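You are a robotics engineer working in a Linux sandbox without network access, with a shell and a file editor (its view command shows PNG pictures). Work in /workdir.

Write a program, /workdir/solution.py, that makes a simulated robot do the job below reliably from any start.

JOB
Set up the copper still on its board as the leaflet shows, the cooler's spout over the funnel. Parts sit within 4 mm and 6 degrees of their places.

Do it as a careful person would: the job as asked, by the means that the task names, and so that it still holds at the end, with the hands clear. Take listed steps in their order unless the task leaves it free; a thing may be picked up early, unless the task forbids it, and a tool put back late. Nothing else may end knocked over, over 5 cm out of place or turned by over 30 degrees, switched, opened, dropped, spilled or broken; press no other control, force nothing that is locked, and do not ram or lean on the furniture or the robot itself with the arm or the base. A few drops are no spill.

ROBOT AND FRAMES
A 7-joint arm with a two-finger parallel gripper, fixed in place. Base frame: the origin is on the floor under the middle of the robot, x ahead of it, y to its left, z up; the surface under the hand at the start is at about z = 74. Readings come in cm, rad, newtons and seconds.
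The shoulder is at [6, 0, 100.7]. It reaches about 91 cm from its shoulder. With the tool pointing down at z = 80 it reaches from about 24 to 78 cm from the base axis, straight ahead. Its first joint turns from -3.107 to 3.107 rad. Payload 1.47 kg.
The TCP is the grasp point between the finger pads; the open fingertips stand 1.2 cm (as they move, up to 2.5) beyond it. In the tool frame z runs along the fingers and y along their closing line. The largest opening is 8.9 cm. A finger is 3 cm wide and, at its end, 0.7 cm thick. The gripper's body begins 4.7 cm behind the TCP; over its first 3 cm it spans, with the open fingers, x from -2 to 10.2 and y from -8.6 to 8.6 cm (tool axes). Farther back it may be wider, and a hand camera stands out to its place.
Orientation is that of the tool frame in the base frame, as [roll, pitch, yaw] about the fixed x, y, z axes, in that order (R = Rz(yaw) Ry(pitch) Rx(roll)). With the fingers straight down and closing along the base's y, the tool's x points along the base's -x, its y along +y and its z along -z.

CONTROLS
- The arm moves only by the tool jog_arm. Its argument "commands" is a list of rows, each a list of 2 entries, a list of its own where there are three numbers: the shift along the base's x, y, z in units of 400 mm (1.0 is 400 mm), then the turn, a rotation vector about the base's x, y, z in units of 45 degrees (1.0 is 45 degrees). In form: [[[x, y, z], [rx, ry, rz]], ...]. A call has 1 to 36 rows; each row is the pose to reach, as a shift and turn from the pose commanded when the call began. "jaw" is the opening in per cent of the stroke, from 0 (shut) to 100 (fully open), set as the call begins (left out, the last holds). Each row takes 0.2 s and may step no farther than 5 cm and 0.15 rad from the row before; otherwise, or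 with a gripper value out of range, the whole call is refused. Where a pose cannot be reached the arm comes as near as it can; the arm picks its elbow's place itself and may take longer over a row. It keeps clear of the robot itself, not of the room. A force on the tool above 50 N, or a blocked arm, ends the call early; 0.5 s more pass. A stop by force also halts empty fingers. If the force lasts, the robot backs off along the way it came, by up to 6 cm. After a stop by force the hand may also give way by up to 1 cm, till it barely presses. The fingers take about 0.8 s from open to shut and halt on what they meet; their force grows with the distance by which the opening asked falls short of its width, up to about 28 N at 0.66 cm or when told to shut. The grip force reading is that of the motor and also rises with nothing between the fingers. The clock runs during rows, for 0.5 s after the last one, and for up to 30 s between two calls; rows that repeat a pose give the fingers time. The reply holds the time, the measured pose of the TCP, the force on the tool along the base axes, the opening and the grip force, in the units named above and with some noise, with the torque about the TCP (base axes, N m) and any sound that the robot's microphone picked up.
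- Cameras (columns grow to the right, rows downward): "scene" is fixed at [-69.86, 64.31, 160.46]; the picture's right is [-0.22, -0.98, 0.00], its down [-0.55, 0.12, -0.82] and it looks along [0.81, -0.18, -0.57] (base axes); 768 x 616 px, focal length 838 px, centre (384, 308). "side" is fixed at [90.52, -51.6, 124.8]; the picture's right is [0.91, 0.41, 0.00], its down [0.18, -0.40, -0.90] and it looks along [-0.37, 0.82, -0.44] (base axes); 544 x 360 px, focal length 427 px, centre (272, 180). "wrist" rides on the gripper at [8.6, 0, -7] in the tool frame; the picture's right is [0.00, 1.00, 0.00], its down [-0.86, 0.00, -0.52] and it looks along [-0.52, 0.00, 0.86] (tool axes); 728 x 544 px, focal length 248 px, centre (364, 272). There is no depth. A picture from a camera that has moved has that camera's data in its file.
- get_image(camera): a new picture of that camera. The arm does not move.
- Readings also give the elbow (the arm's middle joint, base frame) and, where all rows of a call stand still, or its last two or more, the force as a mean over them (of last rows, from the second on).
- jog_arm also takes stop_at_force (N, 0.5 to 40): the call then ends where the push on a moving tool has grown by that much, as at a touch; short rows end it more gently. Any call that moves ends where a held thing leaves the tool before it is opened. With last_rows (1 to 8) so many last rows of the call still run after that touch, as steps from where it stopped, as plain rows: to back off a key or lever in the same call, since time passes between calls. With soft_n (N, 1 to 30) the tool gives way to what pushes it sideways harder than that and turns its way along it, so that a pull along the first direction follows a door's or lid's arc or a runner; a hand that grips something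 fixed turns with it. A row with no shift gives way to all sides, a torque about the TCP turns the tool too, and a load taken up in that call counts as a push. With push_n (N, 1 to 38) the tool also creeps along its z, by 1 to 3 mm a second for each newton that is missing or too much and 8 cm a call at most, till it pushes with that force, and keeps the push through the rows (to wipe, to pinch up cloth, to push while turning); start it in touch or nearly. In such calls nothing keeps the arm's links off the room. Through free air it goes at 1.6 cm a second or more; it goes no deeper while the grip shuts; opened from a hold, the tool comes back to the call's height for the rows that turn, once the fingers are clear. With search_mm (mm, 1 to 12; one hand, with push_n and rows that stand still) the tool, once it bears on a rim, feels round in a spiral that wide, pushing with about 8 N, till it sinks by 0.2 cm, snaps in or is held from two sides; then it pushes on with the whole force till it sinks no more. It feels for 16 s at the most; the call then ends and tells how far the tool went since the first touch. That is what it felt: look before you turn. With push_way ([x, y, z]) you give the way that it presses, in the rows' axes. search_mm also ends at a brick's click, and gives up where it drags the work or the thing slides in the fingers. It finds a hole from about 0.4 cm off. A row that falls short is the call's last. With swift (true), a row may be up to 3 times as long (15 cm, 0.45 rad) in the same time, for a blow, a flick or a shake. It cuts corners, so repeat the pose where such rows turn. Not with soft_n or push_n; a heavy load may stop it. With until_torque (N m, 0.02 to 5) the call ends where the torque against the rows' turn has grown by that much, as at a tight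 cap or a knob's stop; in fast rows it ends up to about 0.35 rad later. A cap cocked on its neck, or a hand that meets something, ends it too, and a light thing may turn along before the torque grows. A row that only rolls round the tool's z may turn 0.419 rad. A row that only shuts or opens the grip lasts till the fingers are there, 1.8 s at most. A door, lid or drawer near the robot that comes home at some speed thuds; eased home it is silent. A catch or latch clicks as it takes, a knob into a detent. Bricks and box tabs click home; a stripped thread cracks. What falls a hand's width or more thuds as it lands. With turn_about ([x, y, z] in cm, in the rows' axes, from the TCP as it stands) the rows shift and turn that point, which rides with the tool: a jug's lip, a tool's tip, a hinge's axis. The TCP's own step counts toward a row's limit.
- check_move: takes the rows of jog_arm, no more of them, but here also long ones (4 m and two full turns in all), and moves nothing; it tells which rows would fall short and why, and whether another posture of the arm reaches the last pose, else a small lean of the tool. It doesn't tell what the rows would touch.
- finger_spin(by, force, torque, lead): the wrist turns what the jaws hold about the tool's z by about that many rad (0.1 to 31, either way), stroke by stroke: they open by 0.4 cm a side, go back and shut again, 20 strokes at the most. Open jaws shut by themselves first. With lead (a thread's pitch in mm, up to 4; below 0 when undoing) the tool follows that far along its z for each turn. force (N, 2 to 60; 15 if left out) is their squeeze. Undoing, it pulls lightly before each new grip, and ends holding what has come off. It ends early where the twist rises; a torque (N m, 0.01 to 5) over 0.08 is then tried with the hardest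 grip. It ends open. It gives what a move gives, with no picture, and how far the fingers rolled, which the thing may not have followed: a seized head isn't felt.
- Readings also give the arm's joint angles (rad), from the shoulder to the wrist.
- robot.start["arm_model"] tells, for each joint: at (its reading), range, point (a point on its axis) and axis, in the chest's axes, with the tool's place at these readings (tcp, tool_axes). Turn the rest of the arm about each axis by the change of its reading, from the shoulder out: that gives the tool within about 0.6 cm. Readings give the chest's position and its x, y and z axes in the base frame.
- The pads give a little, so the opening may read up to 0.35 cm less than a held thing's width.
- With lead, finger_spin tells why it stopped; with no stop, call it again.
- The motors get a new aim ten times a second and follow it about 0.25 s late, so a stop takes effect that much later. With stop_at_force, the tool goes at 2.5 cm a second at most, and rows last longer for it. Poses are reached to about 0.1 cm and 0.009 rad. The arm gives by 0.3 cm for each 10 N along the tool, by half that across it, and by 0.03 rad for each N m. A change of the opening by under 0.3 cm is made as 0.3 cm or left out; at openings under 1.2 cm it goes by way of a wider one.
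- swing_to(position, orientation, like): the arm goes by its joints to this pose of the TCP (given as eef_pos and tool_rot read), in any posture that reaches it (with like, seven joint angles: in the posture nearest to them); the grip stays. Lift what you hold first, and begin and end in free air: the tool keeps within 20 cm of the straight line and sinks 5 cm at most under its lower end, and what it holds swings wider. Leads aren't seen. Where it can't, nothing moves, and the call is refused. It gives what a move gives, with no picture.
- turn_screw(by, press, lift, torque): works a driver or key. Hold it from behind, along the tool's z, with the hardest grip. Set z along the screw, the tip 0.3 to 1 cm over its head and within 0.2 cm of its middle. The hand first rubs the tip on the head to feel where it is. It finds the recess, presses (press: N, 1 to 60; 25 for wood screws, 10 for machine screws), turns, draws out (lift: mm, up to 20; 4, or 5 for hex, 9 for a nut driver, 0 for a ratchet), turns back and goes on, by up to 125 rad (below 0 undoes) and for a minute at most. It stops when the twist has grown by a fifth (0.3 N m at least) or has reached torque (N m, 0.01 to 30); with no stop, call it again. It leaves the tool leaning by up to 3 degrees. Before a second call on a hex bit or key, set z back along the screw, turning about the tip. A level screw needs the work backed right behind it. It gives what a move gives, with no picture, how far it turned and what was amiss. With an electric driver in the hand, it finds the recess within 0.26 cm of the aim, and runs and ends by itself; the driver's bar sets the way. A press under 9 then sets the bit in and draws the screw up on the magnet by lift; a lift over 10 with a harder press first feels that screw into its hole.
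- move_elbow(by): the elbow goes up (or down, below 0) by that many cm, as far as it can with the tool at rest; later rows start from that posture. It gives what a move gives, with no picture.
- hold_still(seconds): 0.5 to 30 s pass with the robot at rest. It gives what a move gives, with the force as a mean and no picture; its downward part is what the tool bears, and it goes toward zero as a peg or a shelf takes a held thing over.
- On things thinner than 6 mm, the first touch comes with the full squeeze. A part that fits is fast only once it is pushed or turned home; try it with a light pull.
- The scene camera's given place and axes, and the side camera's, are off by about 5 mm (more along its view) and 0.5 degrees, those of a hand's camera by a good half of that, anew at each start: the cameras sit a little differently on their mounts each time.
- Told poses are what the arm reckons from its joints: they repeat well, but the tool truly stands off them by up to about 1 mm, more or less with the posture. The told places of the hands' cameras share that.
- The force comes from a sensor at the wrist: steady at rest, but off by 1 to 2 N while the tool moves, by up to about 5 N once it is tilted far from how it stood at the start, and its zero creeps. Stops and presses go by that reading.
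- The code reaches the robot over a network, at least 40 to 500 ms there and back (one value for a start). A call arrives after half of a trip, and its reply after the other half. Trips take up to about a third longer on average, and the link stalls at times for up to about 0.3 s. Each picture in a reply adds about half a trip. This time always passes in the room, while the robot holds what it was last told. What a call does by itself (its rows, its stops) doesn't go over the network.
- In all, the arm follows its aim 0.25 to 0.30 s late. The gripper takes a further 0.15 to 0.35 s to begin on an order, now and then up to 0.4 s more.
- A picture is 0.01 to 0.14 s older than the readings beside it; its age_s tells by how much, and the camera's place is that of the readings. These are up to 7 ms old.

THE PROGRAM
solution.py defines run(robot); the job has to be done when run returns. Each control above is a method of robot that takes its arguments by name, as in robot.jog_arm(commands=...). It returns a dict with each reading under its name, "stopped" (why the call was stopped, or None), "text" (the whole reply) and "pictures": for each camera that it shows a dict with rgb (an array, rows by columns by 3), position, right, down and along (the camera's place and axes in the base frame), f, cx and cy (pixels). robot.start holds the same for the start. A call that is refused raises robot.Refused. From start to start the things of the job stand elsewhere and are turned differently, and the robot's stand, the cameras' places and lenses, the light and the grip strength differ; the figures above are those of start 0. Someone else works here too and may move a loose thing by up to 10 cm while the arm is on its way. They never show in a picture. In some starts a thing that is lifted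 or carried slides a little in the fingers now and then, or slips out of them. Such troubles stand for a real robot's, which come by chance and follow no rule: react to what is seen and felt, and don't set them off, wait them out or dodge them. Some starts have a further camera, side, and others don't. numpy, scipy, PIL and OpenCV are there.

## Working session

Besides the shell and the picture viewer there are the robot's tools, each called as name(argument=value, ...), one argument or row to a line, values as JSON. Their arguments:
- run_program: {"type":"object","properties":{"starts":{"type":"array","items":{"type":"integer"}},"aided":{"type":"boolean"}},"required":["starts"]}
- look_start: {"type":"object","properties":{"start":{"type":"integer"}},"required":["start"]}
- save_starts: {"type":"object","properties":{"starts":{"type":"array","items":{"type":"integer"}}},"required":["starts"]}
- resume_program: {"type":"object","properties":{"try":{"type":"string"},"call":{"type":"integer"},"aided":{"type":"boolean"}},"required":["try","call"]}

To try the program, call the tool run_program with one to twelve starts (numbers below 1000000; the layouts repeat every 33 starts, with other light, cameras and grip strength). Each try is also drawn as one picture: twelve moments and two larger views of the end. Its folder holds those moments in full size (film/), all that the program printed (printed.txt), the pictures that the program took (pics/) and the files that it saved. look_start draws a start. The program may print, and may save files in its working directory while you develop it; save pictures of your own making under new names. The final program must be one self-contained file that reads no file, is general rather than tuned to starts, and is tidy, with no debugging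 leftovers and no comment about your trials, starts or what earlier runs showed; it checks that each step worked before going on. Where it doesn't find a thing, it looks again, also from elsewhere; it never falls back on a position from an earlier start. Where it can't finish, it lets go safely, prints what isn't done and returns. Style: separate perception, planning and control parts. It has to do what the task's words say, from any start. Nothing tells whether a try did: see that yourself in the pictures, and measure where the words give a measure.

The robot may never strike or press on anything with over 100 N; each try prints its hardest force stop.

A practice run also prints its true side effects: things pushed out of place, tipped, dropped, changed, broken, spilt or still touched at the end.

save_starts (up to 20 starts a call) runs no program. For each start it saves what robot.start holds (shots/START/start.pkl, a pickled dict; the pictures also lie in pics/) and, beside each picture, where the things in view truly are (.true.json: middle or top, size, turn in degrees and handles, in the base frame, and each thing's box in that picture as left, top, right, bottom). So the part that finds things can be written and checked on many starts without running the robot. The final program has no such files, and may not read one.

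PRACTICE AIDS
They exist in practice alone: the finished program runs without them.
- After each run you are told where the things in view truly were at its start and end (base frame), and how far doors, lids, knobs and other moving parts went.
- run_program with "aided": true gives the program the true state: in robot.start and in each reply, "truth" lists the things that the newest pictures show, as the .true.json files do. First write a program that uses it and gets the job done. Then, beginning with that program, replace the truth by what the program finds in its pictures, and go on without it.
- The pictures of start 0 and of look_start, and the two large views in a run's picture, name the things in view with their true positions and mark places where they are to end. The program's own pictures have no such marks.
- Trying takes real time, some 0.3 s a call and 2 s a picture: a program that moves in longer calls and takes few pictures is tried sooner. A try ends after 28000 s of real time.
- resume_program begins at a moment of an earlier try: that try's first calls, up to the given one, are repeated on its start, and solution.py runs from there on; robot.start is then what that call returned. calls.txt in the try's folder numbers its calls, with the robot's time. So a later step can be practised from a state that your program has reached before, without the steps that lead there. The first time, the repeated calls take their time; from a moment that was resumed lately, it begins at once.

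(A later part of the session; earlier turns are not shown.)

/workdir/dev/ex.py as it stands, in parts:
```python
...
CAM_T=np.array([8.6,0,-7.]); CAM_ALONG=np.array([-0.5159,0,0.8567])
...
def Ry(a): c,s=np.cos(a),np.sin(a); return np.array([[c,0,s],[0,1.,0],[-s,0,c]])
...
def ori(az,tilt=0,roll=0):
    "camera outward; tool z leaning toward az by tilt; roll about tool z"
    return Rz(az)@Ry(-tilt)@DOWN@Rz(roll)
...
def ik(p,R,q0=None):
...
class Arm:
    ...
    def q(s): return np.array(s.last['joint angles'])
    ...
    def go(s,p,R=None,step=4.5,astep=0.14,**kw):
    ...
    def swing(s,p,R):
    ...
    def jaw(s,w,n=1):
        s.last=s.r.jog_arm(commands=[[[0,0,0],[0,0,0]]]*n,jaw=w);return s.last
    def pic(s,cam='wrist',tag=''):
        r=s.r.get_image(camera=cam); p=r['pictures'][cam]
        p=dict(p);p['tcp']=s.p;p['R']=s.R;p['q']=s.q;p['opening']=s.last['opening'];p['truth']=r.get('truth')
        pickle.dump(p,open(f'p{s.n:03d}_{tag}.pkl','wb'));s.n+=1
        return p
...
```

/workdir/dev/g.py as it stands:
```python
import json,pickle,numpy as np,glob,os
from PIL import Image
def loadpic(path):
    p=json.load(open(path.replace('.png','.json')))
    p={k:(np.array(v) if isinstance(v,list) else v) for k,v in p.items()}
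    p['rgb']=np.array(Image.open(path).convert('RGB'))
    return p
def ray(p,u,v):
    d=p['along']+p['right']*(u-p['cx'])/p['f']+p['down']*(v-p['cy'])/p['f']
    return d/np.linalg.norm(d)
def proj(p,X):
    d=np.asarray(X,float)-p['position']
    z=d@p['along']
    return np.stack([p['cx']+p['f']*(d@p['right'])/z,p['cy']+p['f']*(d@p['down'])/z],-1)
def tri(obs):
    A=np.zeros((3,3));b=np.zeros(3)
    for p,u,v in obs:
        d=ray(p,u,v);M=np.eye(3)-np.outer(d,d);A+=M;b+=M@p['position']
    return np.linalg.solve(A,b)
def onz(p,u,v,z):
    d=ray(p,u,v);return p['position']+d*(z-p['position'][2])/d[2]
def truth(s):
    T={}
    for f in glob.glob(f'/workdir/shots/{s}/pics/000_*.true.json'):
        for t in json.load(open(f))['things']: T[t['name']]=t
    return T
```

run_program(
  starts=[0],
)

```text
start 0: the program ran to its end; ended at 22 s after 15 calls; force stops 0; side effects: none; picture: runs/004_start0/film.png
truly, at the start (base frame, cm): still board middle [45.8, 45.3, 75.1], turned -48.0 degrees; spirit burner middle [17.9, 34.0, 76.1], turned 156.0 degrees; wick holder middle [36.1, 25.5, 75.7], turned 39.0 degrees; iron stand middle [31.4, 77.6, 77.9], turned -65.0 degrees; clay heat dish middle [15.7, 64.7, 75.0], turned -21.0 degrees; still pot middle [14.2, 45.6, 78.2], turned -45.0 degrees; herb column middle [32.9, 32.8, 76.9], turned -49.0 degrees; lavender basket middle [38.0, 17.2, 77.0], turned -133.0 degrees; onion helmet middle [45.3, 22.4, 77.7], turned -47.0 degrees; collecting flask middle [75.4, -3.5, 76.8], turned -42.0 degrees; enamel funnel middle [26.5, 38.9, 75.9], turned -89.0 degrees; cooler pedestal middle [73.3, 23.8, 78.6], turned -35.0 degrees; cooler bucket middle [60.2, 13.3, 78.3], turned -48.0 degrees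; cooling coil middle [55.1, 0.9, 79.8], turned -20.0 degrees; swan neck pipe middle [69.5, 4.4, 80.1], turned -135.0 degrees; dial thermometer middle [23.6, 24.9, 75.7], turned 18.0 degrees
truly, at the end (base frame, cm): still board middle [45.8, 45.3, 75.1], turned -48.0 degrees; spirit burner middle [17.9, 34.0, 76.1], turned 156.0 degrees; wick holder middle [36.1, 25.5, 75.7], turned 39.0 degrees; iron stand middle [31.4, 77.6, 77.9], turned -65.0 degrees; clay heat dish middle [15.7, 64.7, 75.0], turned -21.0 degrees; still pot middle [14.2, 45.6, 78.2], turned -45.0 degrees; herb column middle [32.9, 32.8, 76.9], turned -49.0 degrees; lavender basket middle [38.0, 17.2, 77.0], turned -133.0 degrees; onion helmet middle [45.3, 22.4, 77.7], turned -47.0 degrees; collecting flask middle [75.4, -3.5, 76.8], turned -42.0 degrees; enamel funnel middle [26.5, 38.9, 75.9], turned -89.0 degrees; cooler pedestal middle [73.3, 23.8, 78.6], turned -35.0 degrees; cooler bucket middle [60.2, 13.3, 78.3], turned -48.0 degrees; cooling coil middle [55.1, 0.9, 79.8], turned -20.0 degrees; swan neck pipe middle [69.5, 4.4, 80.1], turned -135.0 degrees; dial thermometer middle [23.6, 24.9, 75.7], turned 18.0 degrees
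swing [ 0.56 -0.18  0.    2.11  0.18  0.71  2.25] [ 0.56  -0.183  0.     2.112  0.19   0.712  2.246] [ 0.03 -0.07 -0.01]
t: 7.5
eef_pos: [50.03, 29.93, 107.99]
tool_rot: [-2.856, 0.445, -1.733]
force: [0.2, -0.8, -0.3]
wrist_torque: [0.11, 0.0, 0.06]
opening: 8.88
grasp_force: 0.2
joint angles: [0.56, -0.183, 0.0, 2.112, 0.19, 0.712, 2.246]
elbow: [5.8, -0.09, 130.49]
chest position: [0.0, -0.01, 100.7]
chest axes: [[1.0, 0.0, 0.0], [0.0, 1.0, 0.0], [0.0, 0.0, 1.0]]
18.0 [70.21046589 49.26654871 99.88807764] [0.63408564 0.99244314 0.         0.65123393 0.10110363 0.98283243
 2.39728844]
[0.632 0.993 0.012 0.651 0.086 0.983 2.402]
24.5 [ 76.76119471  35.87282127 103.27385945] [0.42070571 0.93729848 0.         0.6434892  0.21318282 1.07857231
 2.16311392]
[0.401 0.929 0.054 0.663 0.162 1.063 2.176]
29.5 [ 81.92021688  24.46649246 104.453307  ] None
go [ 81.9  24.5 104.5] err 5.2 None [0.293 1.028 0.075 0.459 0.187 1.189 2.082]
[0.293 1.028 0.075 0.459 0.187 1.189 2.082]
20.5 [82.53997698 27.99088431 91.21530141] [0.29374737 1.11907567 0.         0.6517181  0.30952402 0.92736472
 1.96016117]
go [82.5 28.  91.2] err 0.47 None [0.271 1.121 0.068 0.644 0.234 0.922 1.99 ]
[0.271 1.121 0.068 0.644 0.234 0.922 1.99 ]
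15.5 [76.92595481 38.83221312 88.61085387] [0.46820784 1.02024472 0.         0.91365119 0.25048533 0.7241485
 2.11814356]
go [76.9 38.8 88.6] err 0.48 None [0.454 1.021 0.03  0.923 0.218 0.714 2.128]
[0.454 1.021 0.03  0.923 0.218 0.714 2.128]
15.5 [67.95595481 47.23221312 88.61085387] [0.63836849 0.84633038 0.         1.23104402 0.15678044 0.5519615
 2.32343564]
[ 0.656  0.85  -0.031  1.225  0.192  0.559  2.304]
dict_keys(['stopped', 'text', 'taken', 'pictures'])
```

```bash
cd /workdir/dev; cat > /tmp/l.py <<'E'
import sys;sys.path.insert(0,'/workdir/dev')
from g import *
import cv2
TL=np.array([70.7,63,102.5]);TR=np.array([100.6,35,102.5]);BL=np.array([61.6,51.7,74.])
out=[]
fs=sorted(glob.glob('/workdir/runs/004_start0/p0*.pkl'))
W,H=1800,1400
u,v=np.meshgrid(np.linspace(-0.03,1.03,W),np.linspace(-0.02,1.02,H))
X=TL+(TR-TL)*u[...,None]+(BL-TL)*v[...,None]
ims=[]
for f in fs:
    p=pickle.load(open(f,'rb'));m=proj(p,X).astype(np.float32)
    ims.append(cv2.remap(p['rgb'],m[...,0],m[...,1],cv2.INTER_CUBIC))
Image.fromarray(np.hstack([ims[5][:,:900],ims[3][:,900:]])).save('/tmp/a.png')
Image.fromarray(ims[4]).save('/tmp/b.png')
E
python3 /tmp/l.py
```

```text
(no output)
```

View /tmp/b.png

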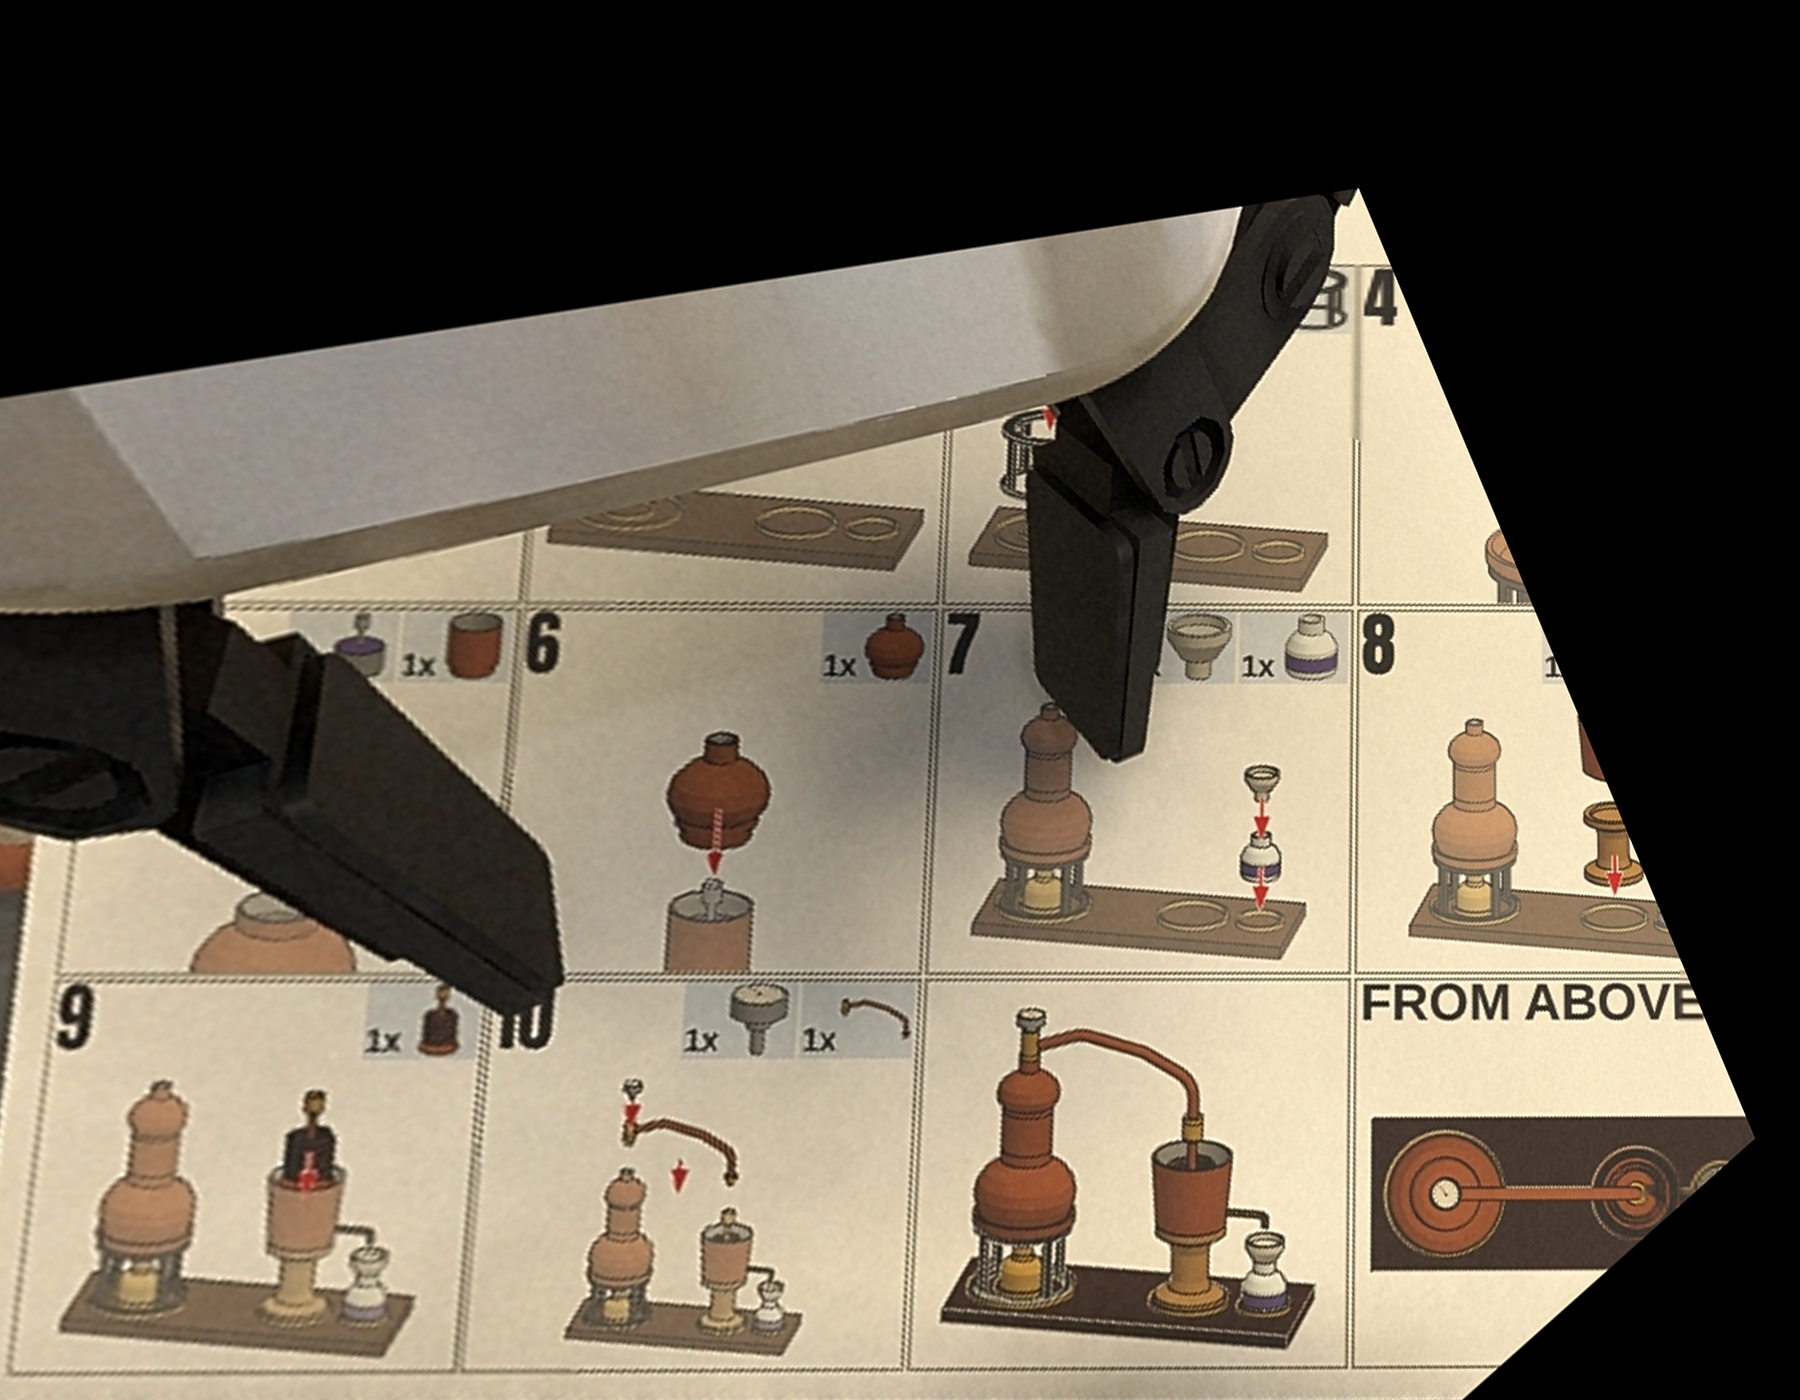

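```bash
cd /workdir/dev; cat >> /tmp/l.py <<'E'
A=np.hstack([ims[0][150:1000,:950],ims[1][150:1000,950:]])
B=np.hstack([ims[5][800:1400,:950],ims[3][800:1400,950:]])
Image.fromarray(np.vstack([A,B])).resize((1350,1088),Image.LANCZOS).save('/tmp/a.png')
E
python3 /tmp/l.py
```

```text
(no output)
```

View /tmp/a.png

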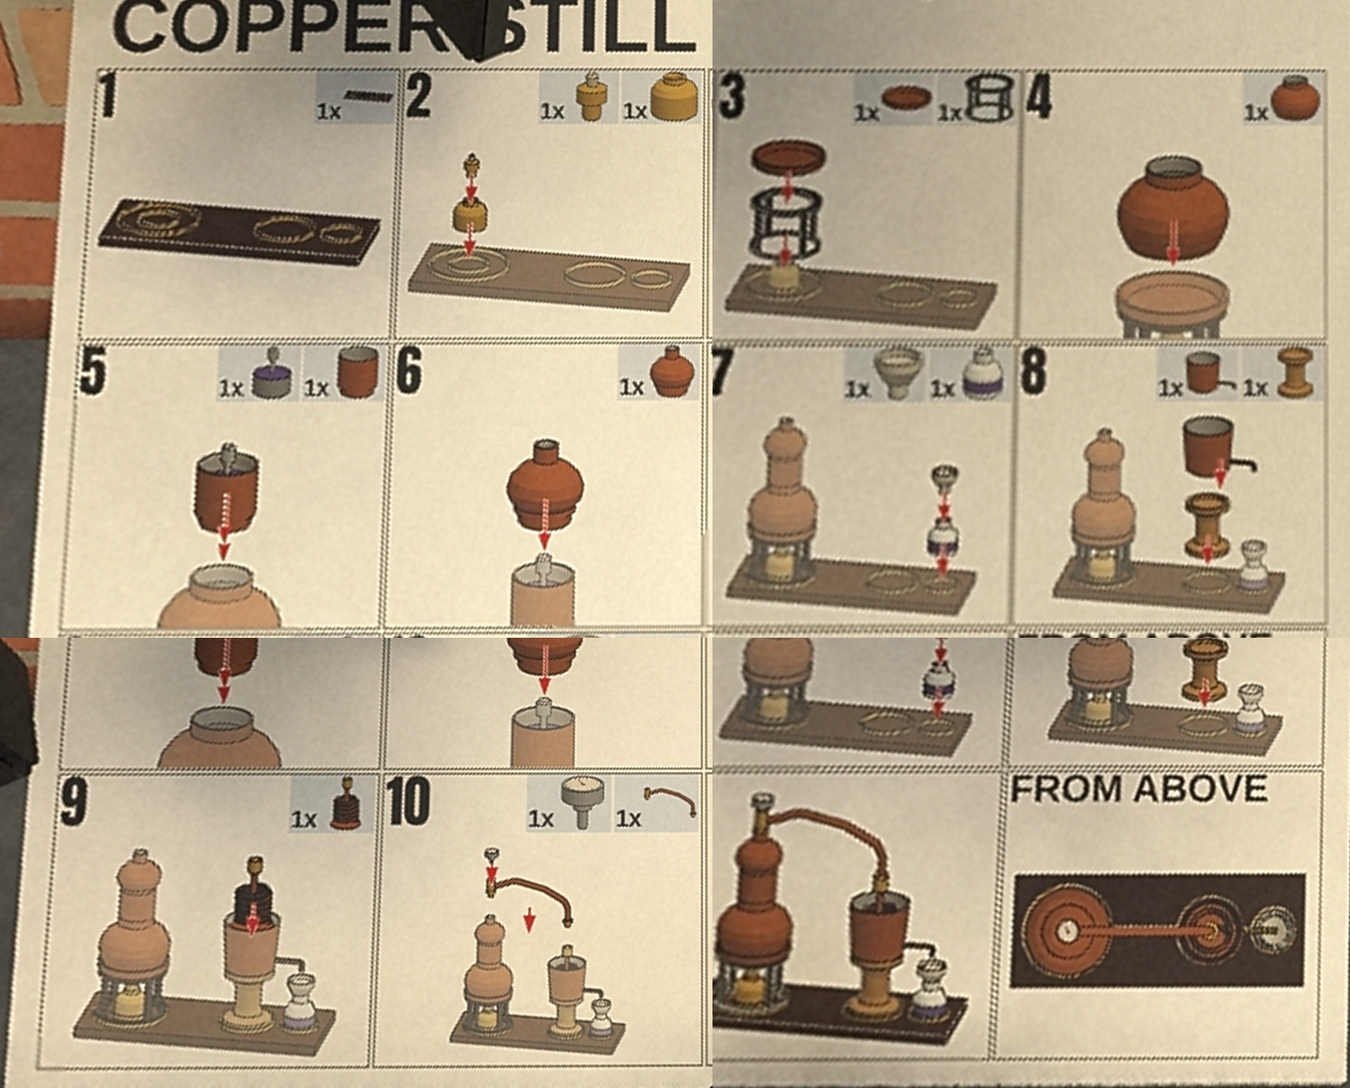

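```bash
cd /workdir; cat > solution.py <<'E'
import sys,os,time
sys.path.insert(0,'/workdir/dev')
from ex import *
def run(robot):
    a=Arm(robot)
    T={t['name']:t for t in robot.start['truth']}
    a.go(a.p+[0,0,6])
    a.swing([55,0,103],ori(0))
    a.go([69,-6,98],ori(0,0,-0.42))
    for roll in (-0.42,-0.42+np.pi/2):
        a.go([69,-6,98],ori(0,0,roll))
        for j in (100,50,0):
            a.jaw(j,5); a.pic('side',f'hand{j}')
            if roll<0: a.pic('wrist',f'hand{j}')
    a.jaw(100,3)
    def clear(p,R):
        pts=[[x,y,z] for x in(-1.6,1.6) for y in (-5.4,5.4) for z in (1.4,-2)]+[[x,y,-4] for x in(-2,2) for y in (-8.6,-4,0,4,8.6)]+[[x,y,-4.5] for x in(6,10.3) for y in (-2.5,2.5)]
        P=p+np.array(pts)@R.T
        if P[:,2].min()<77.5: return False
        for n,t in T.items():
            if n=='still board': continue
            c=np.array(t['centre']);r=t['size'][0]/2+1.5
            if ((np.hypot(*(P[:,:2]-c[:2]).T)<r)&(P[:,2]<t['foot_top_z'][1]+1.5)).any(): return False
        return True
    items=[(n,np.array(t['centre']),max(t['size'])) for n,t in T.items() if n!='still board']
    b=T['still board'];u=np.array([np.cos(np.radians(b['yaw'])),np.sin(np.radians(b['yaw'])),0])
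    items+=[('ringA',np.array(b['centre'])-12*u,12),('ringB',np.array(b['centre'])+11*u,12),('rack',np.array([26,28.5,75.]),12)]
    items.sort(key=lambda i:np.arctan2(i[1][1],i[1][0]-6))
    for n,c,sz in items:
        az=np.arctan2(c[1],c[0]-6)
        for k,(el,rolls) in enumerate([(85,[0,1.,2.6]),(50,[1.6,2.2,2.7]),(24,[-2.6,2.6,-1.6,1.6,-2.1,2.1,-1,1,0])]):
            best=None
            for roll in rolls:
              for tl in ([0] if el>30 else [0,0.3]):
                R0=ori(az,0,roll);out=R0[:,0];R=R0@Ry(tl)
                for d in np.arange(max(10,1.2*sz),34,1.):
                    cam=c+d*(np.cos(np.radians(el))*out+[0,0,np.sin(np.radians(el))])
                    p=cam-R@CAM_T
                    if clear(p,R) and ik(p,R) is not None and ik(np.r_[p[:2],max(p[2],91)],R) is not None:
                        if best is None or d<best[0]: best=(d,p,R)
                        break
            if best is None: print('none',n,el);continue
            d,p,R=best
            hi=np.r_[p[:2],max(p[2],91)]
            if abs(ik(hi,R)[6]-a.q[6])>2.5:
                a.go(a.p+[0,0,4]); a.swing(hi+[0,0,2],R) 
            a.go(hi,R);a.go(p,R)
            a.pic(tag=n.split()[-1]+str(el));print(n,el,d,a.q)
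            a.go(hi,R)
E
```

```text
(no output)
```

run_program(
  starts=[0],
  aided=true,
)

```text
start 0: the program ran to its end; ended at 442 s after 263 calls; force stops 0; side effects: none; picture: runs/005_start0/film.png
truly, at the start (base frame, cm): still board middle [45.8, 45.3, 75.1], turned -48.0 degrees; spirit burner middle [17.9, 34.0, 76.1], turned 156.0 degrees; wick holder middle [36.1, 25.5, 75.7], turned 39.0 degrees; iron stand middle [31.4, 77.6, 77.9], turned -65.0 degrees; clay heat dish middle [15.7, 64.7, 75.0], turned -21.0 degrees; still pot middle [14.2, 45.6, 78.2], turned -45.0 degrees; herb column middle [32.9, 32.8, 76.9], turned -49.0 degrees; lavender basket middle [38.0, 17.2, 77.0], turned -133.0 degrees; onion helmet middle [45.3, 22.4, 77.7], turned -47.0 degrees; collecting flask middle [75.4, -3.5, 76.8], turned -42.0 degrees; enamel funnel middle [26.5, 38.9, 75.9], turned -89.0 degrees; cooler pedestal middle [73.3, 23.8, 78.6], turned -35.0 degrees; cooler bucket middle [60.2, 13.3, 78.3], turned -48.0 degrees; cooling coil middle [55.1, 0.9, 79.8], turned -20.0 degrees; swan neck pipe middle [69.5, 4.4, 80.1], turned -135.0 degrees; dial thermometer middle [23.6, 24.9, 75.7], turned 18.0 degrees
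truly, at the end (base frame, cm): still board middle [45.8, 45.3, 75.1], turned -48.0 degrees; spirit burner middle [17.9, 34.0, 76.1], turned 156.0 degrees; wick holder middle [36.1, 25.5, 75.7], turned 39.0 degrees; iron stand middle [31.4, 77.6, 77.9], turned -65.0 degrees; clay heat dish middle [15.7, 64.7, 75.0], turned -21.0 degrees; still pot middle [14.2, 45.6, 78.2], turned -45.0 degrees; herb column middle [32.9, 32.8, 76.9], turned -49.0 degrees; lavender basket middle [38.0, 17.2, 77.0], turned -133.0 degrees; onion helmet middle [45.3, 22.4, 77.7], turned -47.0 degrees; collecting flask middle [75.4, -3.5, 76.8], turned -42.0 degrees; enamel funnel middle [26.5, 38.9, 75.9], turned -89.0 degrees; cooler pedestal middle [73.3, 23.8, 78.6], turned -35.0 degrees; cooler bucket middle [60.2, 13.3, 78.3], turned -48.0 degrees; cooling coil middle [50.3, 5.9, 79.8], turned -17.0 degrees; swan neck pipe middle [69.5, 4.4, 80.1], turned -135.0 degrees; dial thermometer middle [23.6, 24.9, 75.7], turned 18.0 degrees
0.66  -0.091]
swing [ 0.95 -0.39  0.    2.54 -0.    1.    2.69] [ 0.908 -0.391  0.04   2.536  0.023  0.997  2.676] [-0.01  0.03  0.02]
rack 50 14.399999999999999 [ 0.871 -0.058  0.077  2.707  0.026  0.49   2.669]
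swing [ 1.35 -0.91  0.    2.85  0.    1.2  -2.21] [ 1.353 -0.909 -0.005  2.852 -0.003  1.201 -2.21 ] [ 0.01  0.02 -0.03]
rack 24 27.4 [ 1.354 -0.518 -0.014  3.098 -0.01   0.565 -2.206]
ringA 85 14.399999999999999 [ 0.974  0.449  0.075  1.869 -0.051  0.822  0.038]
ringA 50 14.399999999999999 [ 1.143  0.744 -0.148  1.499  0.126  0.913  1.518]
swing [ 1.3   0.65  0.    1.23 -0.    1.26 -1.34] [ 1.26   0.653  0.059  1.229 -0.038  1.262 -1.323] [0.03 0.01 0.  ]
ringA 24 27.4 [ 1.271  0.787  0.038  1.41  -0.028  0.941 -1.328]
enamel funnel 85 13.0 [ 1.225 -0.075 -0.138  2.609 -0.021  0.609  0.023]
enamel funnel 50 14.0 [ 1.108  0.195 -0.031  2.351  0.014  0.597  1.58 ]
enamel funnel 24 25.0 [ 0.885  0.077 -0.12   2.538  0.014  0.536  1.765]
spirit burner 85 11.0 [ 1.347 -0.143  0.087  2.754  0.028  0.536  1.175]
spirit burner 50 13.0 [ 1.066  0.     0.176  2.634 -0.016  0.517  2.22 ]
swing [ 1.53 -0.78  0.    2.79 -0.    1.13 -2.3 ] [ 1.532e+00 -7.870e-01 -2.000e-03  2.793e+00  2.000e-03  1.134e+00
 -2.304e+00] [-0.02  0.    0.03]
spirit burner 24 25.0 [ 1.536e+00 -3.910e-01 -2.000e-03  3.012e+00  3.000e-03  5.240e-01
 -2.302e+00]
none iron stand 85
none iron stand 50
iron stand 24 24.439999999999998 [ 1.375  1.051 -0.04   0.888  0.035  1.206 -2.512]
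go [21.  68.6 94.8] err 1.52 None [ 1.36   1.08  -0.012  0.478  0.009  1.581 -2.501]
swing [ 1.39 -0.22  0.    2.39  0.    0.98  0.  ] [ 1.395e+00 -2.270e-01 -2.000e-03  2.391e+00  0.000e+00  9.740e-01
 -2.000e-03] [ 0.03 -0.04  0.02]
still pot 85 13.92 [ 1.379 -0.08   0.014  2.498  0.003  0.728 -0.003]
still pot 50 18.92 [ 1.218  0.134  0.099  2.222 -0.019  0.789  1.541]
swing [ 1.52 -0.24  0.    2.41  0.    0.98 -2.47] [ 1.489 -0.241  0.03   2.407  0.012  0.974 -2.482] [-0.01  0.01 -0.05]
still pot 24 19.92 [ 1.464e+00  5.800e-02  5.600e-02  2.553e+00 -2.000e-03  5.310e-01
 -2.471e+00]
clay heat dish 85 13.92 [ 1.508  0.538 -0.098  1.749  0.063  0.859 -0.044]
clay heat dish 50 14.92 [ 1.628  0.848 -0.321  1.337  0.283  1.002  1.436]
swing [ 1.66  0.77  0.    1.03 -0.    1.34 -1.36] [ 1.625  0.775  0.072  1.025 -0.054  1.346 -1.339] [0.04 0.03 0.08]
go [-0.2 66.6 78.9] err 0.3 None [ 1.637  0.888  0.042  1.23  -0.042  1.019 -1.33 ]
clay heat dish 24 26.92 [ 1.637  0.888  0.042  1.23  -0.042  1.019 -1.33 ]
```

```bash
cd /workdir; ls runs/005_start0/*.pkl | xargs -n1 basename | tr '\n' ' '; grep -E "^go|none|refused|no ik" runs/005_start0/printed.txt; cat > /tmp/h.py <<'E'
import sys;sys.path.insert(0,'/workdir/dev')
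from g import *
fs=sorted(glob.glob('/workdir/runs/005_start0/p0*hand*.pkl'))
W=Image.new('RGB',(1500,1000));k=0
for f in fs:
    p=pickle.load(open(f,'rb'))
    if p['rgb'].shape[0]==360:
        c=proj(p,p['tcp']);print(f,p['tcp'],p['opening'],c)
        W.paste(Image.fromarray(p['rgb']).crop((int(c[0])-100,int(c[1])-160,int(c[0])+100,int(c[1])+40)).resize((500,500),Image.LANCZOS),(500*(k%3),500*(k//3)));k+=1
W.save('/tmp/a.png')
for f in sorted(glob.glob('/workdir/runs/005_start0/p0*.pkl')):
    p=pickle.load(open(f,'rb'))
    for t in p['truth'] or []:
        if t['name']=='cooling coil': print(os.path.basename(f),t['centre'],end='; ')
E
python3 /tmp/h.py
```

```text
p000_hand100.pkl p001_hand100.pkl p002_hand50.pkl p003_hand50.pkl p004_hand0.pkl p005_hand0.pkl p006_hand100.pkl p007_hand50.pkl p008_hand0.pkl p009_flask85.pkl p010_flask50.pkl p011_flask24.pkl p012_coil85.pkl p013_coil50.pkl p014_coil24.pkl p015_pipe85.pkl p016_pipe50.pkl p017_pipe24.pkl p018_bucket85.pkl p019_bucket50.pkl p020_bucket24.pkl p021_pedestal85.pkl p022_pedestal50.pkl p023_pedestal24.pkl p024_basket85.pkl p025_basket50.pkl p026_basket24.pkl p027_helmet85.pkl p028_helmet50.pkl p029_helmet24.pkl p030_ringB85.pkl p031_ringB50.pkl p032_ringB24.pkl p033_holder85.pkl p034_holder50.pkl p035_holder24.pkl p036_column85.pkl p037_column50.pkl p038_column24.pkl p039_thermometer85.pkl p040_thermometer50.pkl p041_thermometer24.pkl p042_rack85.pkl p043_rack50.pkl p044_rack24.pkl p045_ringA85.pkl p046_ringA50.pkl p047_ringA24.pkl p048_funnel85.pkl p049_funnel50.pkl p050_funnel24.pkl p051_burner85.pkl p052_burner50.pkl p053_burner24.pkl p054_stand24.pkl p055_pot85.pkl p056_pot50.pkl p057_pot24.pkl p058_dish85.pkl p059_dish50.pkl p060_dish24.pkl none iron stand 85
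none iron stand 50
go [21.  68.6 94.8] err 1.52 None [ 1.36   1.08  -0.012  0.478  0.009  1.581 -2.501]
go [-0.2 66.6 78.9] err 0.3 None [ 1.637  0.888  0.042  1.23  -0.042  1.019 -1.33 ]
/workdir/runs/005_start0/p000_hand100.pkl [68.97 -6.08 97.96] 8.88 [264.13944628 196.77420505]
/workdir/runs/005_start0/p002_hand50.pkl [68.97 -6.08 97.96] 4.4 [264.13944628 196.77420505]
/workdir/runs/005_start0/p004_hand0.pkl [68.97 -6.08 97.96] 0.0 [264.13944628 196.77420505]
/workdir/runs/005_start0/p006_hand100.pkl [68.96 -5.98 98.05] 8.88 [264.38380595 195.84295604]
/workdir/runs/005_start0/p007_hand50.pkl [68.96 -5.98 98.05] 4.48 [264.38380595 195.84295604]
/workdir/runs/005_start0/p008_hand0.pkl [68.96 -5.98 98.05] 0.0 [264.38380595 195.84295604]
p000_hand100.pkl [55.1, 0.9, 79.8]; p001_hand100.pkl [55.1, 0.9, 79.8]; p002_hand50.pkl [55.1, 0.9, 79.8]; p003_hand50.pkl [55.1, 0.9, 79.8]; p004_hand0.pkl [55.1, 0.9, 79.8]; p005_hand0.pkl [55.1, 0.9, 79.8]; p006_hand100.pkl [55.1, 0.9, 79.8]; p007_hand50.pkl [55.1, 0.9, 79.8]; p008_hand0.pkl [55.1, 0.9, 79.8]; p009_flask85.pkl [55.1, 0.9, 79.8]; p010_flask50.pkl [55.1, 0.9, 79.8]; p011_flask24.pkl [55.1, 0.9, 79.8]; p012_coil85.pkl [50.3, 5.9, 79.8]; p013_coil50.pkl [50.3, 5.9, 79.8]; p014_coil24.pkl [50.3, 5.9, 79.8]; p015_pipe85.pkl [50.3, 5.9, 79.8]; p016_pipe50.pkl [50.3, 5.9, 79.8]; p017_pipe24.pkl [50.3, 5.9, 79.8]; p018_bucket85.pkl [50.3, 5.9, 79.8]; p019_bucket50.pkl [50.3, 5.9, 79.8]; p020_bucket24.pkl [50.3, 5.9, 79.8]; p021_pedestal85.pkl [50.3, 5.9, 79.8]; p022_pedestal50.pkl [50.3, 5.9, 79.8]; p023_pedestal24.pkl [50.3, 5.9, 79.8]; p024_basket85.pkl [50.3, 5.9, 79.8]; p025_basket50.pkl [50.3, 5.9, 79.8]; p026_basket24.pkl [50.3, 5.9, 79.8]; p027_helmet85.pkl [50.3, 5.9, 79.8]; p028_helmet50.pkl [50.3, 5.9, 79.8]; p029_helmet24.pkl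 [50.3, 5.9, 79.8]; p030_ringB85.pkl [50.3, 5.9, 79.8]; p031_ringB50.pkl [50.3, 5.9, 79.8]; p032_ringB24.pkl [50.3, 5.9, 79.8]; p033_holder85.pkl [50.3, 5.9, 79.8]; p034_holder50.pkl [50.3, 5.9, 79.8]; p035_holder24.pkl [50.3, 5.9, 79.8]; p036_column85.pkl [50.3, 5.9, 79.8]; p037_column50.pkl [50.3, 5.9, 79.8]; p038_column24.pkl [50.3, 5.9, 79.8]; p039_thermometer85.pkl [50.3, 5.9, 79.8]; p040_thermometer50.pkl [50.3, 5.9, 79.8]; p041_thermometer24.pkl [50.3, 5.9, 79.8]; p042_rack85.pkl [50.3, 5.9, 79.8]; p043_rack50.pkl [50.3, 5.9, 79.8]; p044_rack24.pkl [50.3, 5.9, 79.8]; p045_ringA85.pkl [50.3, 5.9, 79.8]; p046_ringA50.pkl [50.3, 5.9, 79.8]; p047_ringA24.pkl [50.3, 5.9, 79.8]; p048_funnel85.pkl [50.3, 5.9, 79.8]; p049_funnel50.pkl [50.3, 5.9, 79.8]; p050_funnel24.pkl [50.3, 5.9, 79.8]; p051_burner85.pkl [50.3, 5.9, 79.8]; p052_burner50.pkl [50.3, 5.9, 79.8]; p053_burner24.pkl [50.3, 5.9, 79.8]; p054_stand24.pkl [50.3, 5.9, 79.8]; p055_pot85.pkl [50.3, 5.9, 79.8]; p056_pot50.pkl [50.3, 5.9, 79.8]; p057_pot24.pkl [50.3, 5.9, 79.8]; p058_dish85.pkl [50.3, 5.9, 79.8]; p059_dish50.pkl [50.3, 5.9, 79.8]; p060_dish24.pkl [50.3, 5.9, 79.8]; 
```

View /tmp/a.png

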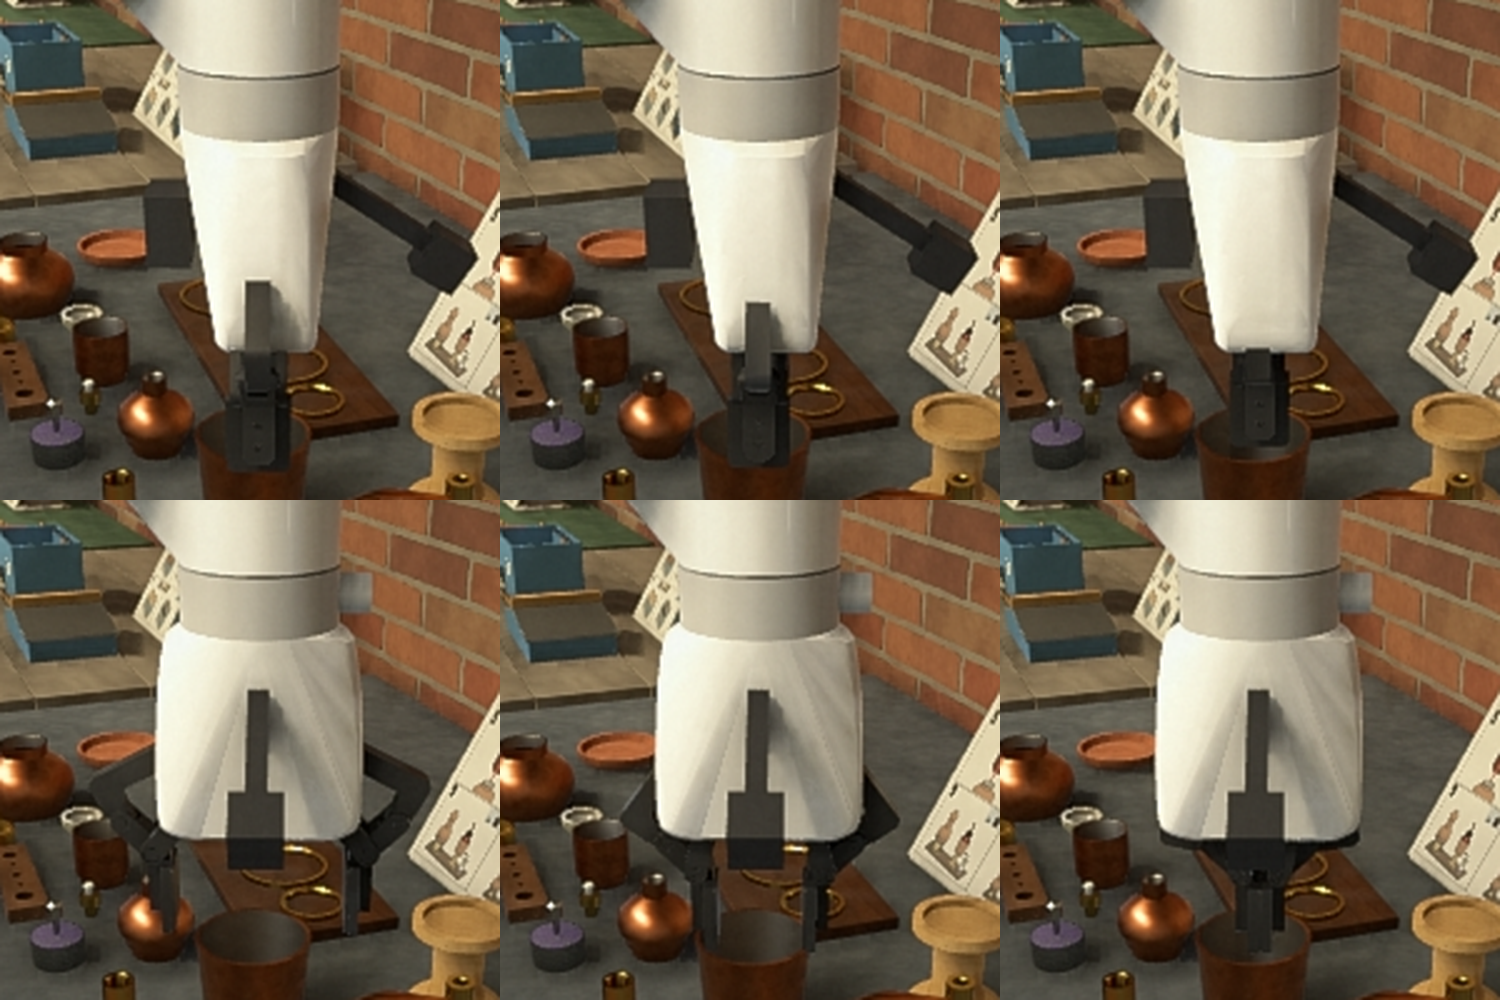

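```bash
cd /workdir; cat > dev/crops.py <<'E'
import sys;sys.path.insert(0,'/workdir/dev')
from g import *
import cv2
def virt(p,c,half,N=400):
    "virtual upright view centred on c, half-width in cm"
    d=c-p['position'];D=np.linalg.norm(d);d=d/D
    r=np.cross(d,[0,0,1.]);r/=np.linalg.norm(r);dn=np.cross(d,r)
    u,v=np.meshgrid(np.linspace(-half,half,N),np.linspace(-half,half,N))
    m=proj(p,c+u[...,None]*r+v[...,None]*dn).astype(np.float32)
    q=dict(position=p['position'],right=r,down=dn,along=d,f=D*(N-1)/(2*half),cx=(N-1)/2,cy=(N-1)/2)
    q['rgb']=cv2.remap(p['rgb'],m[...,0],m[...,1],cv2.INTER_CUBIC)
    return q
def gamma(im,g=0.75): return (255*(im/255.)**g).astype(np.uint8)
if __name__=='__main__':
    names=sys.argv[1:]
    T=truth(0);T['cooling coil']['centre']=[50.3,5.9,79.8]
    rows=[]
    for n in names:
        t=[t for k,t in T.items() if k.endswith(n)][0]
        row=[]
        for f in sorted(glob.glob(f'/workdir/runs/005_start0/p0*_{n}*.pkl')):
            p=pickle.load(open(f,'rb'))
            row.append(gamma(virt(p,np.array(t['centre']),max(t['size'])*0.68,330)['rgb']))
        while len(row)<3: row.append(row[0]*0)
        rows.append(np.hstack(row))
    if len(rows)%2: rows.append(rows[0]*0)
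    Image.fromarray(np.vstack([np.hstack(rows[i:i+2]) for i in range(0,len(rows),2)])).save('/tmp/a.png')
E
python3 dev/crops.py burner holder basket helmet flask funnel thermometer column
```

```text
(no output)
```

View /tmp/a.png

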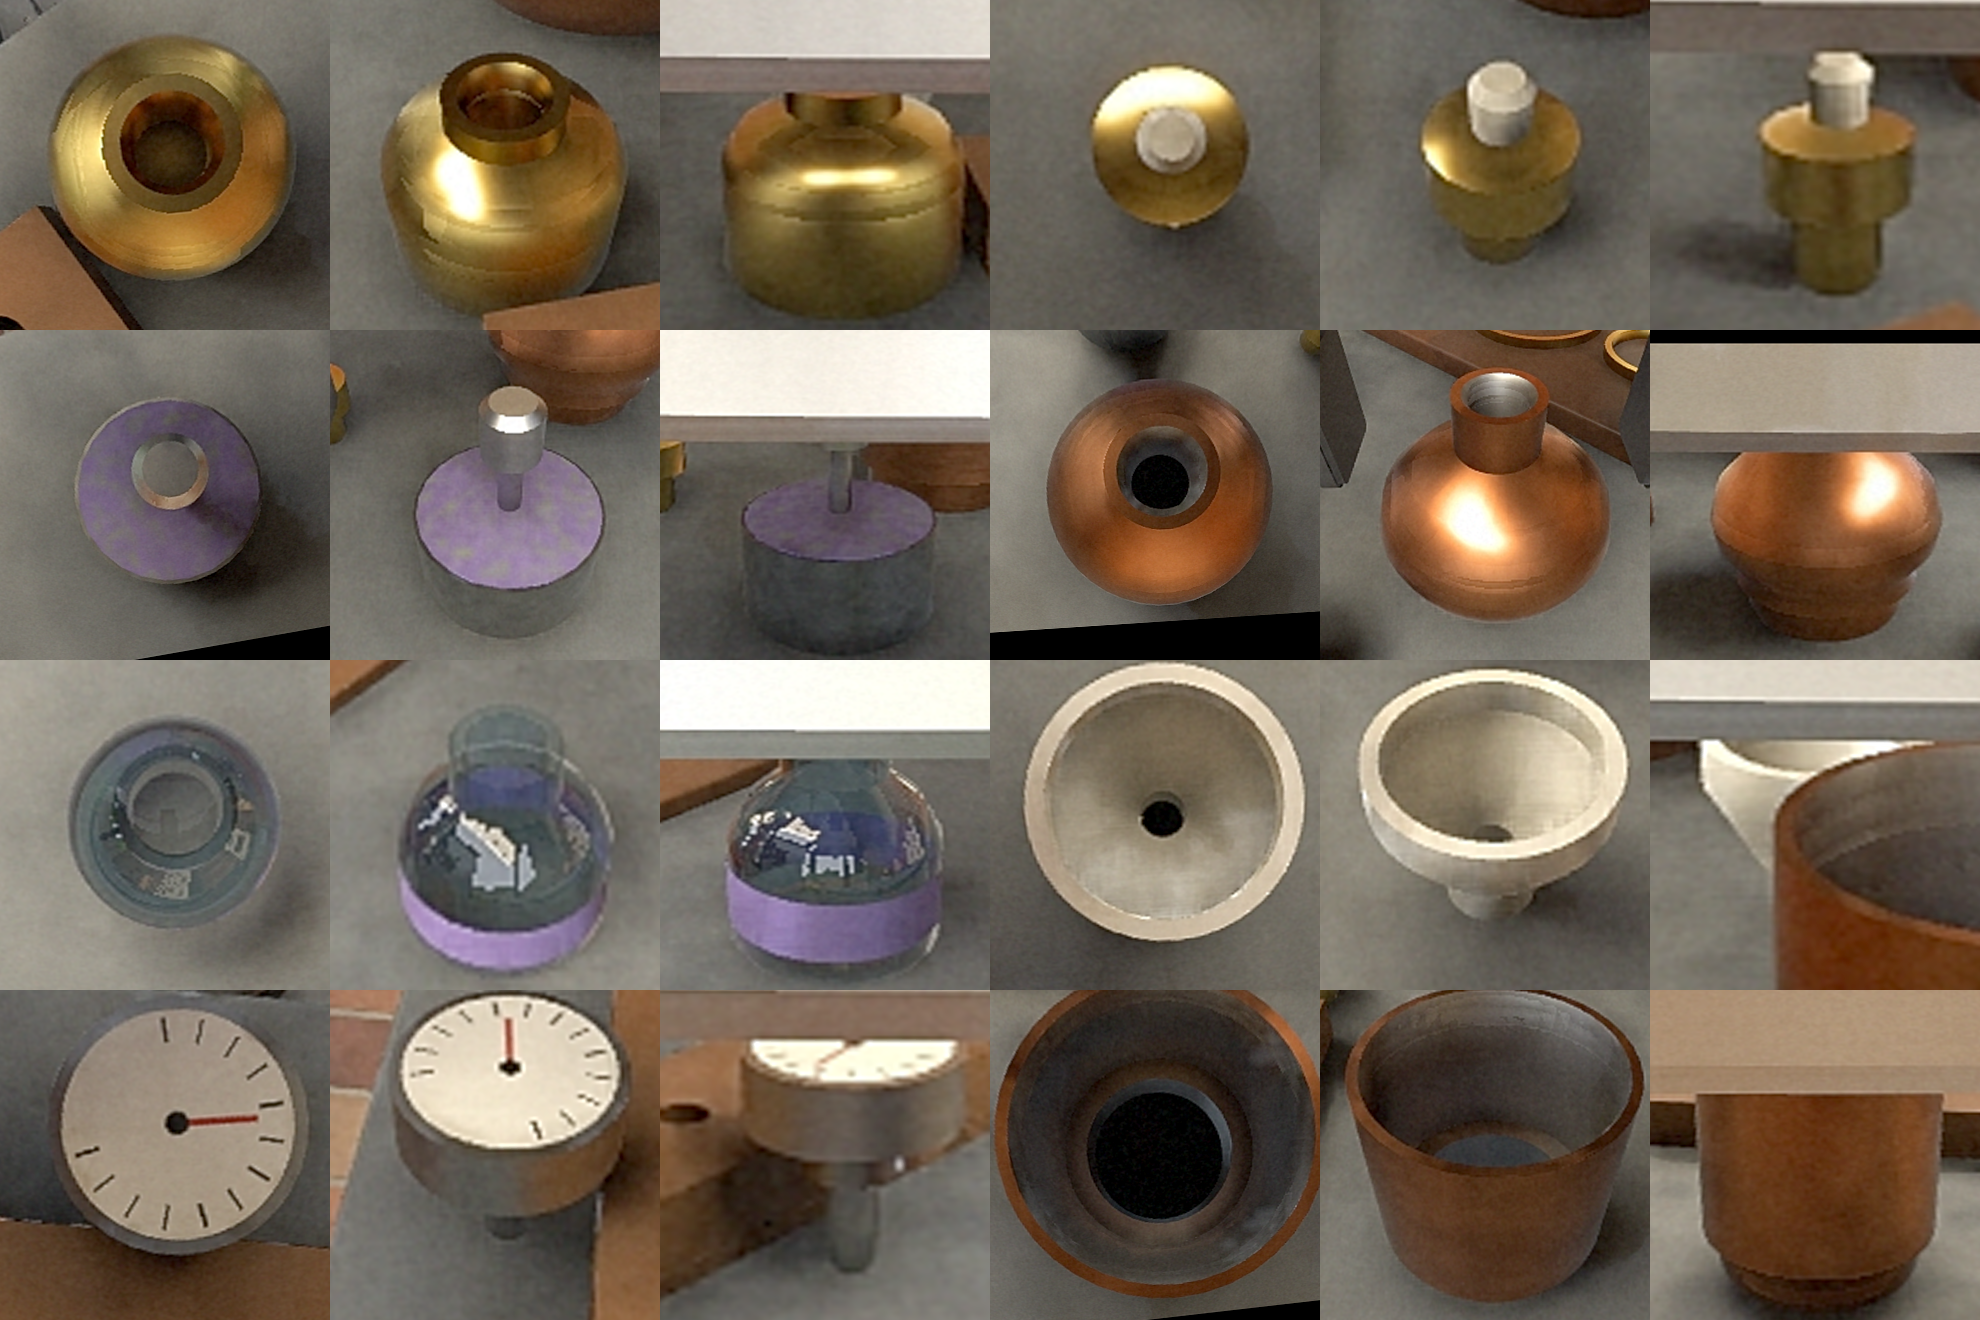

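```bash
cd /workdir; python3 dev/crops.py pot dish stand pedestal bucket coil
```

```text
(no output)
```

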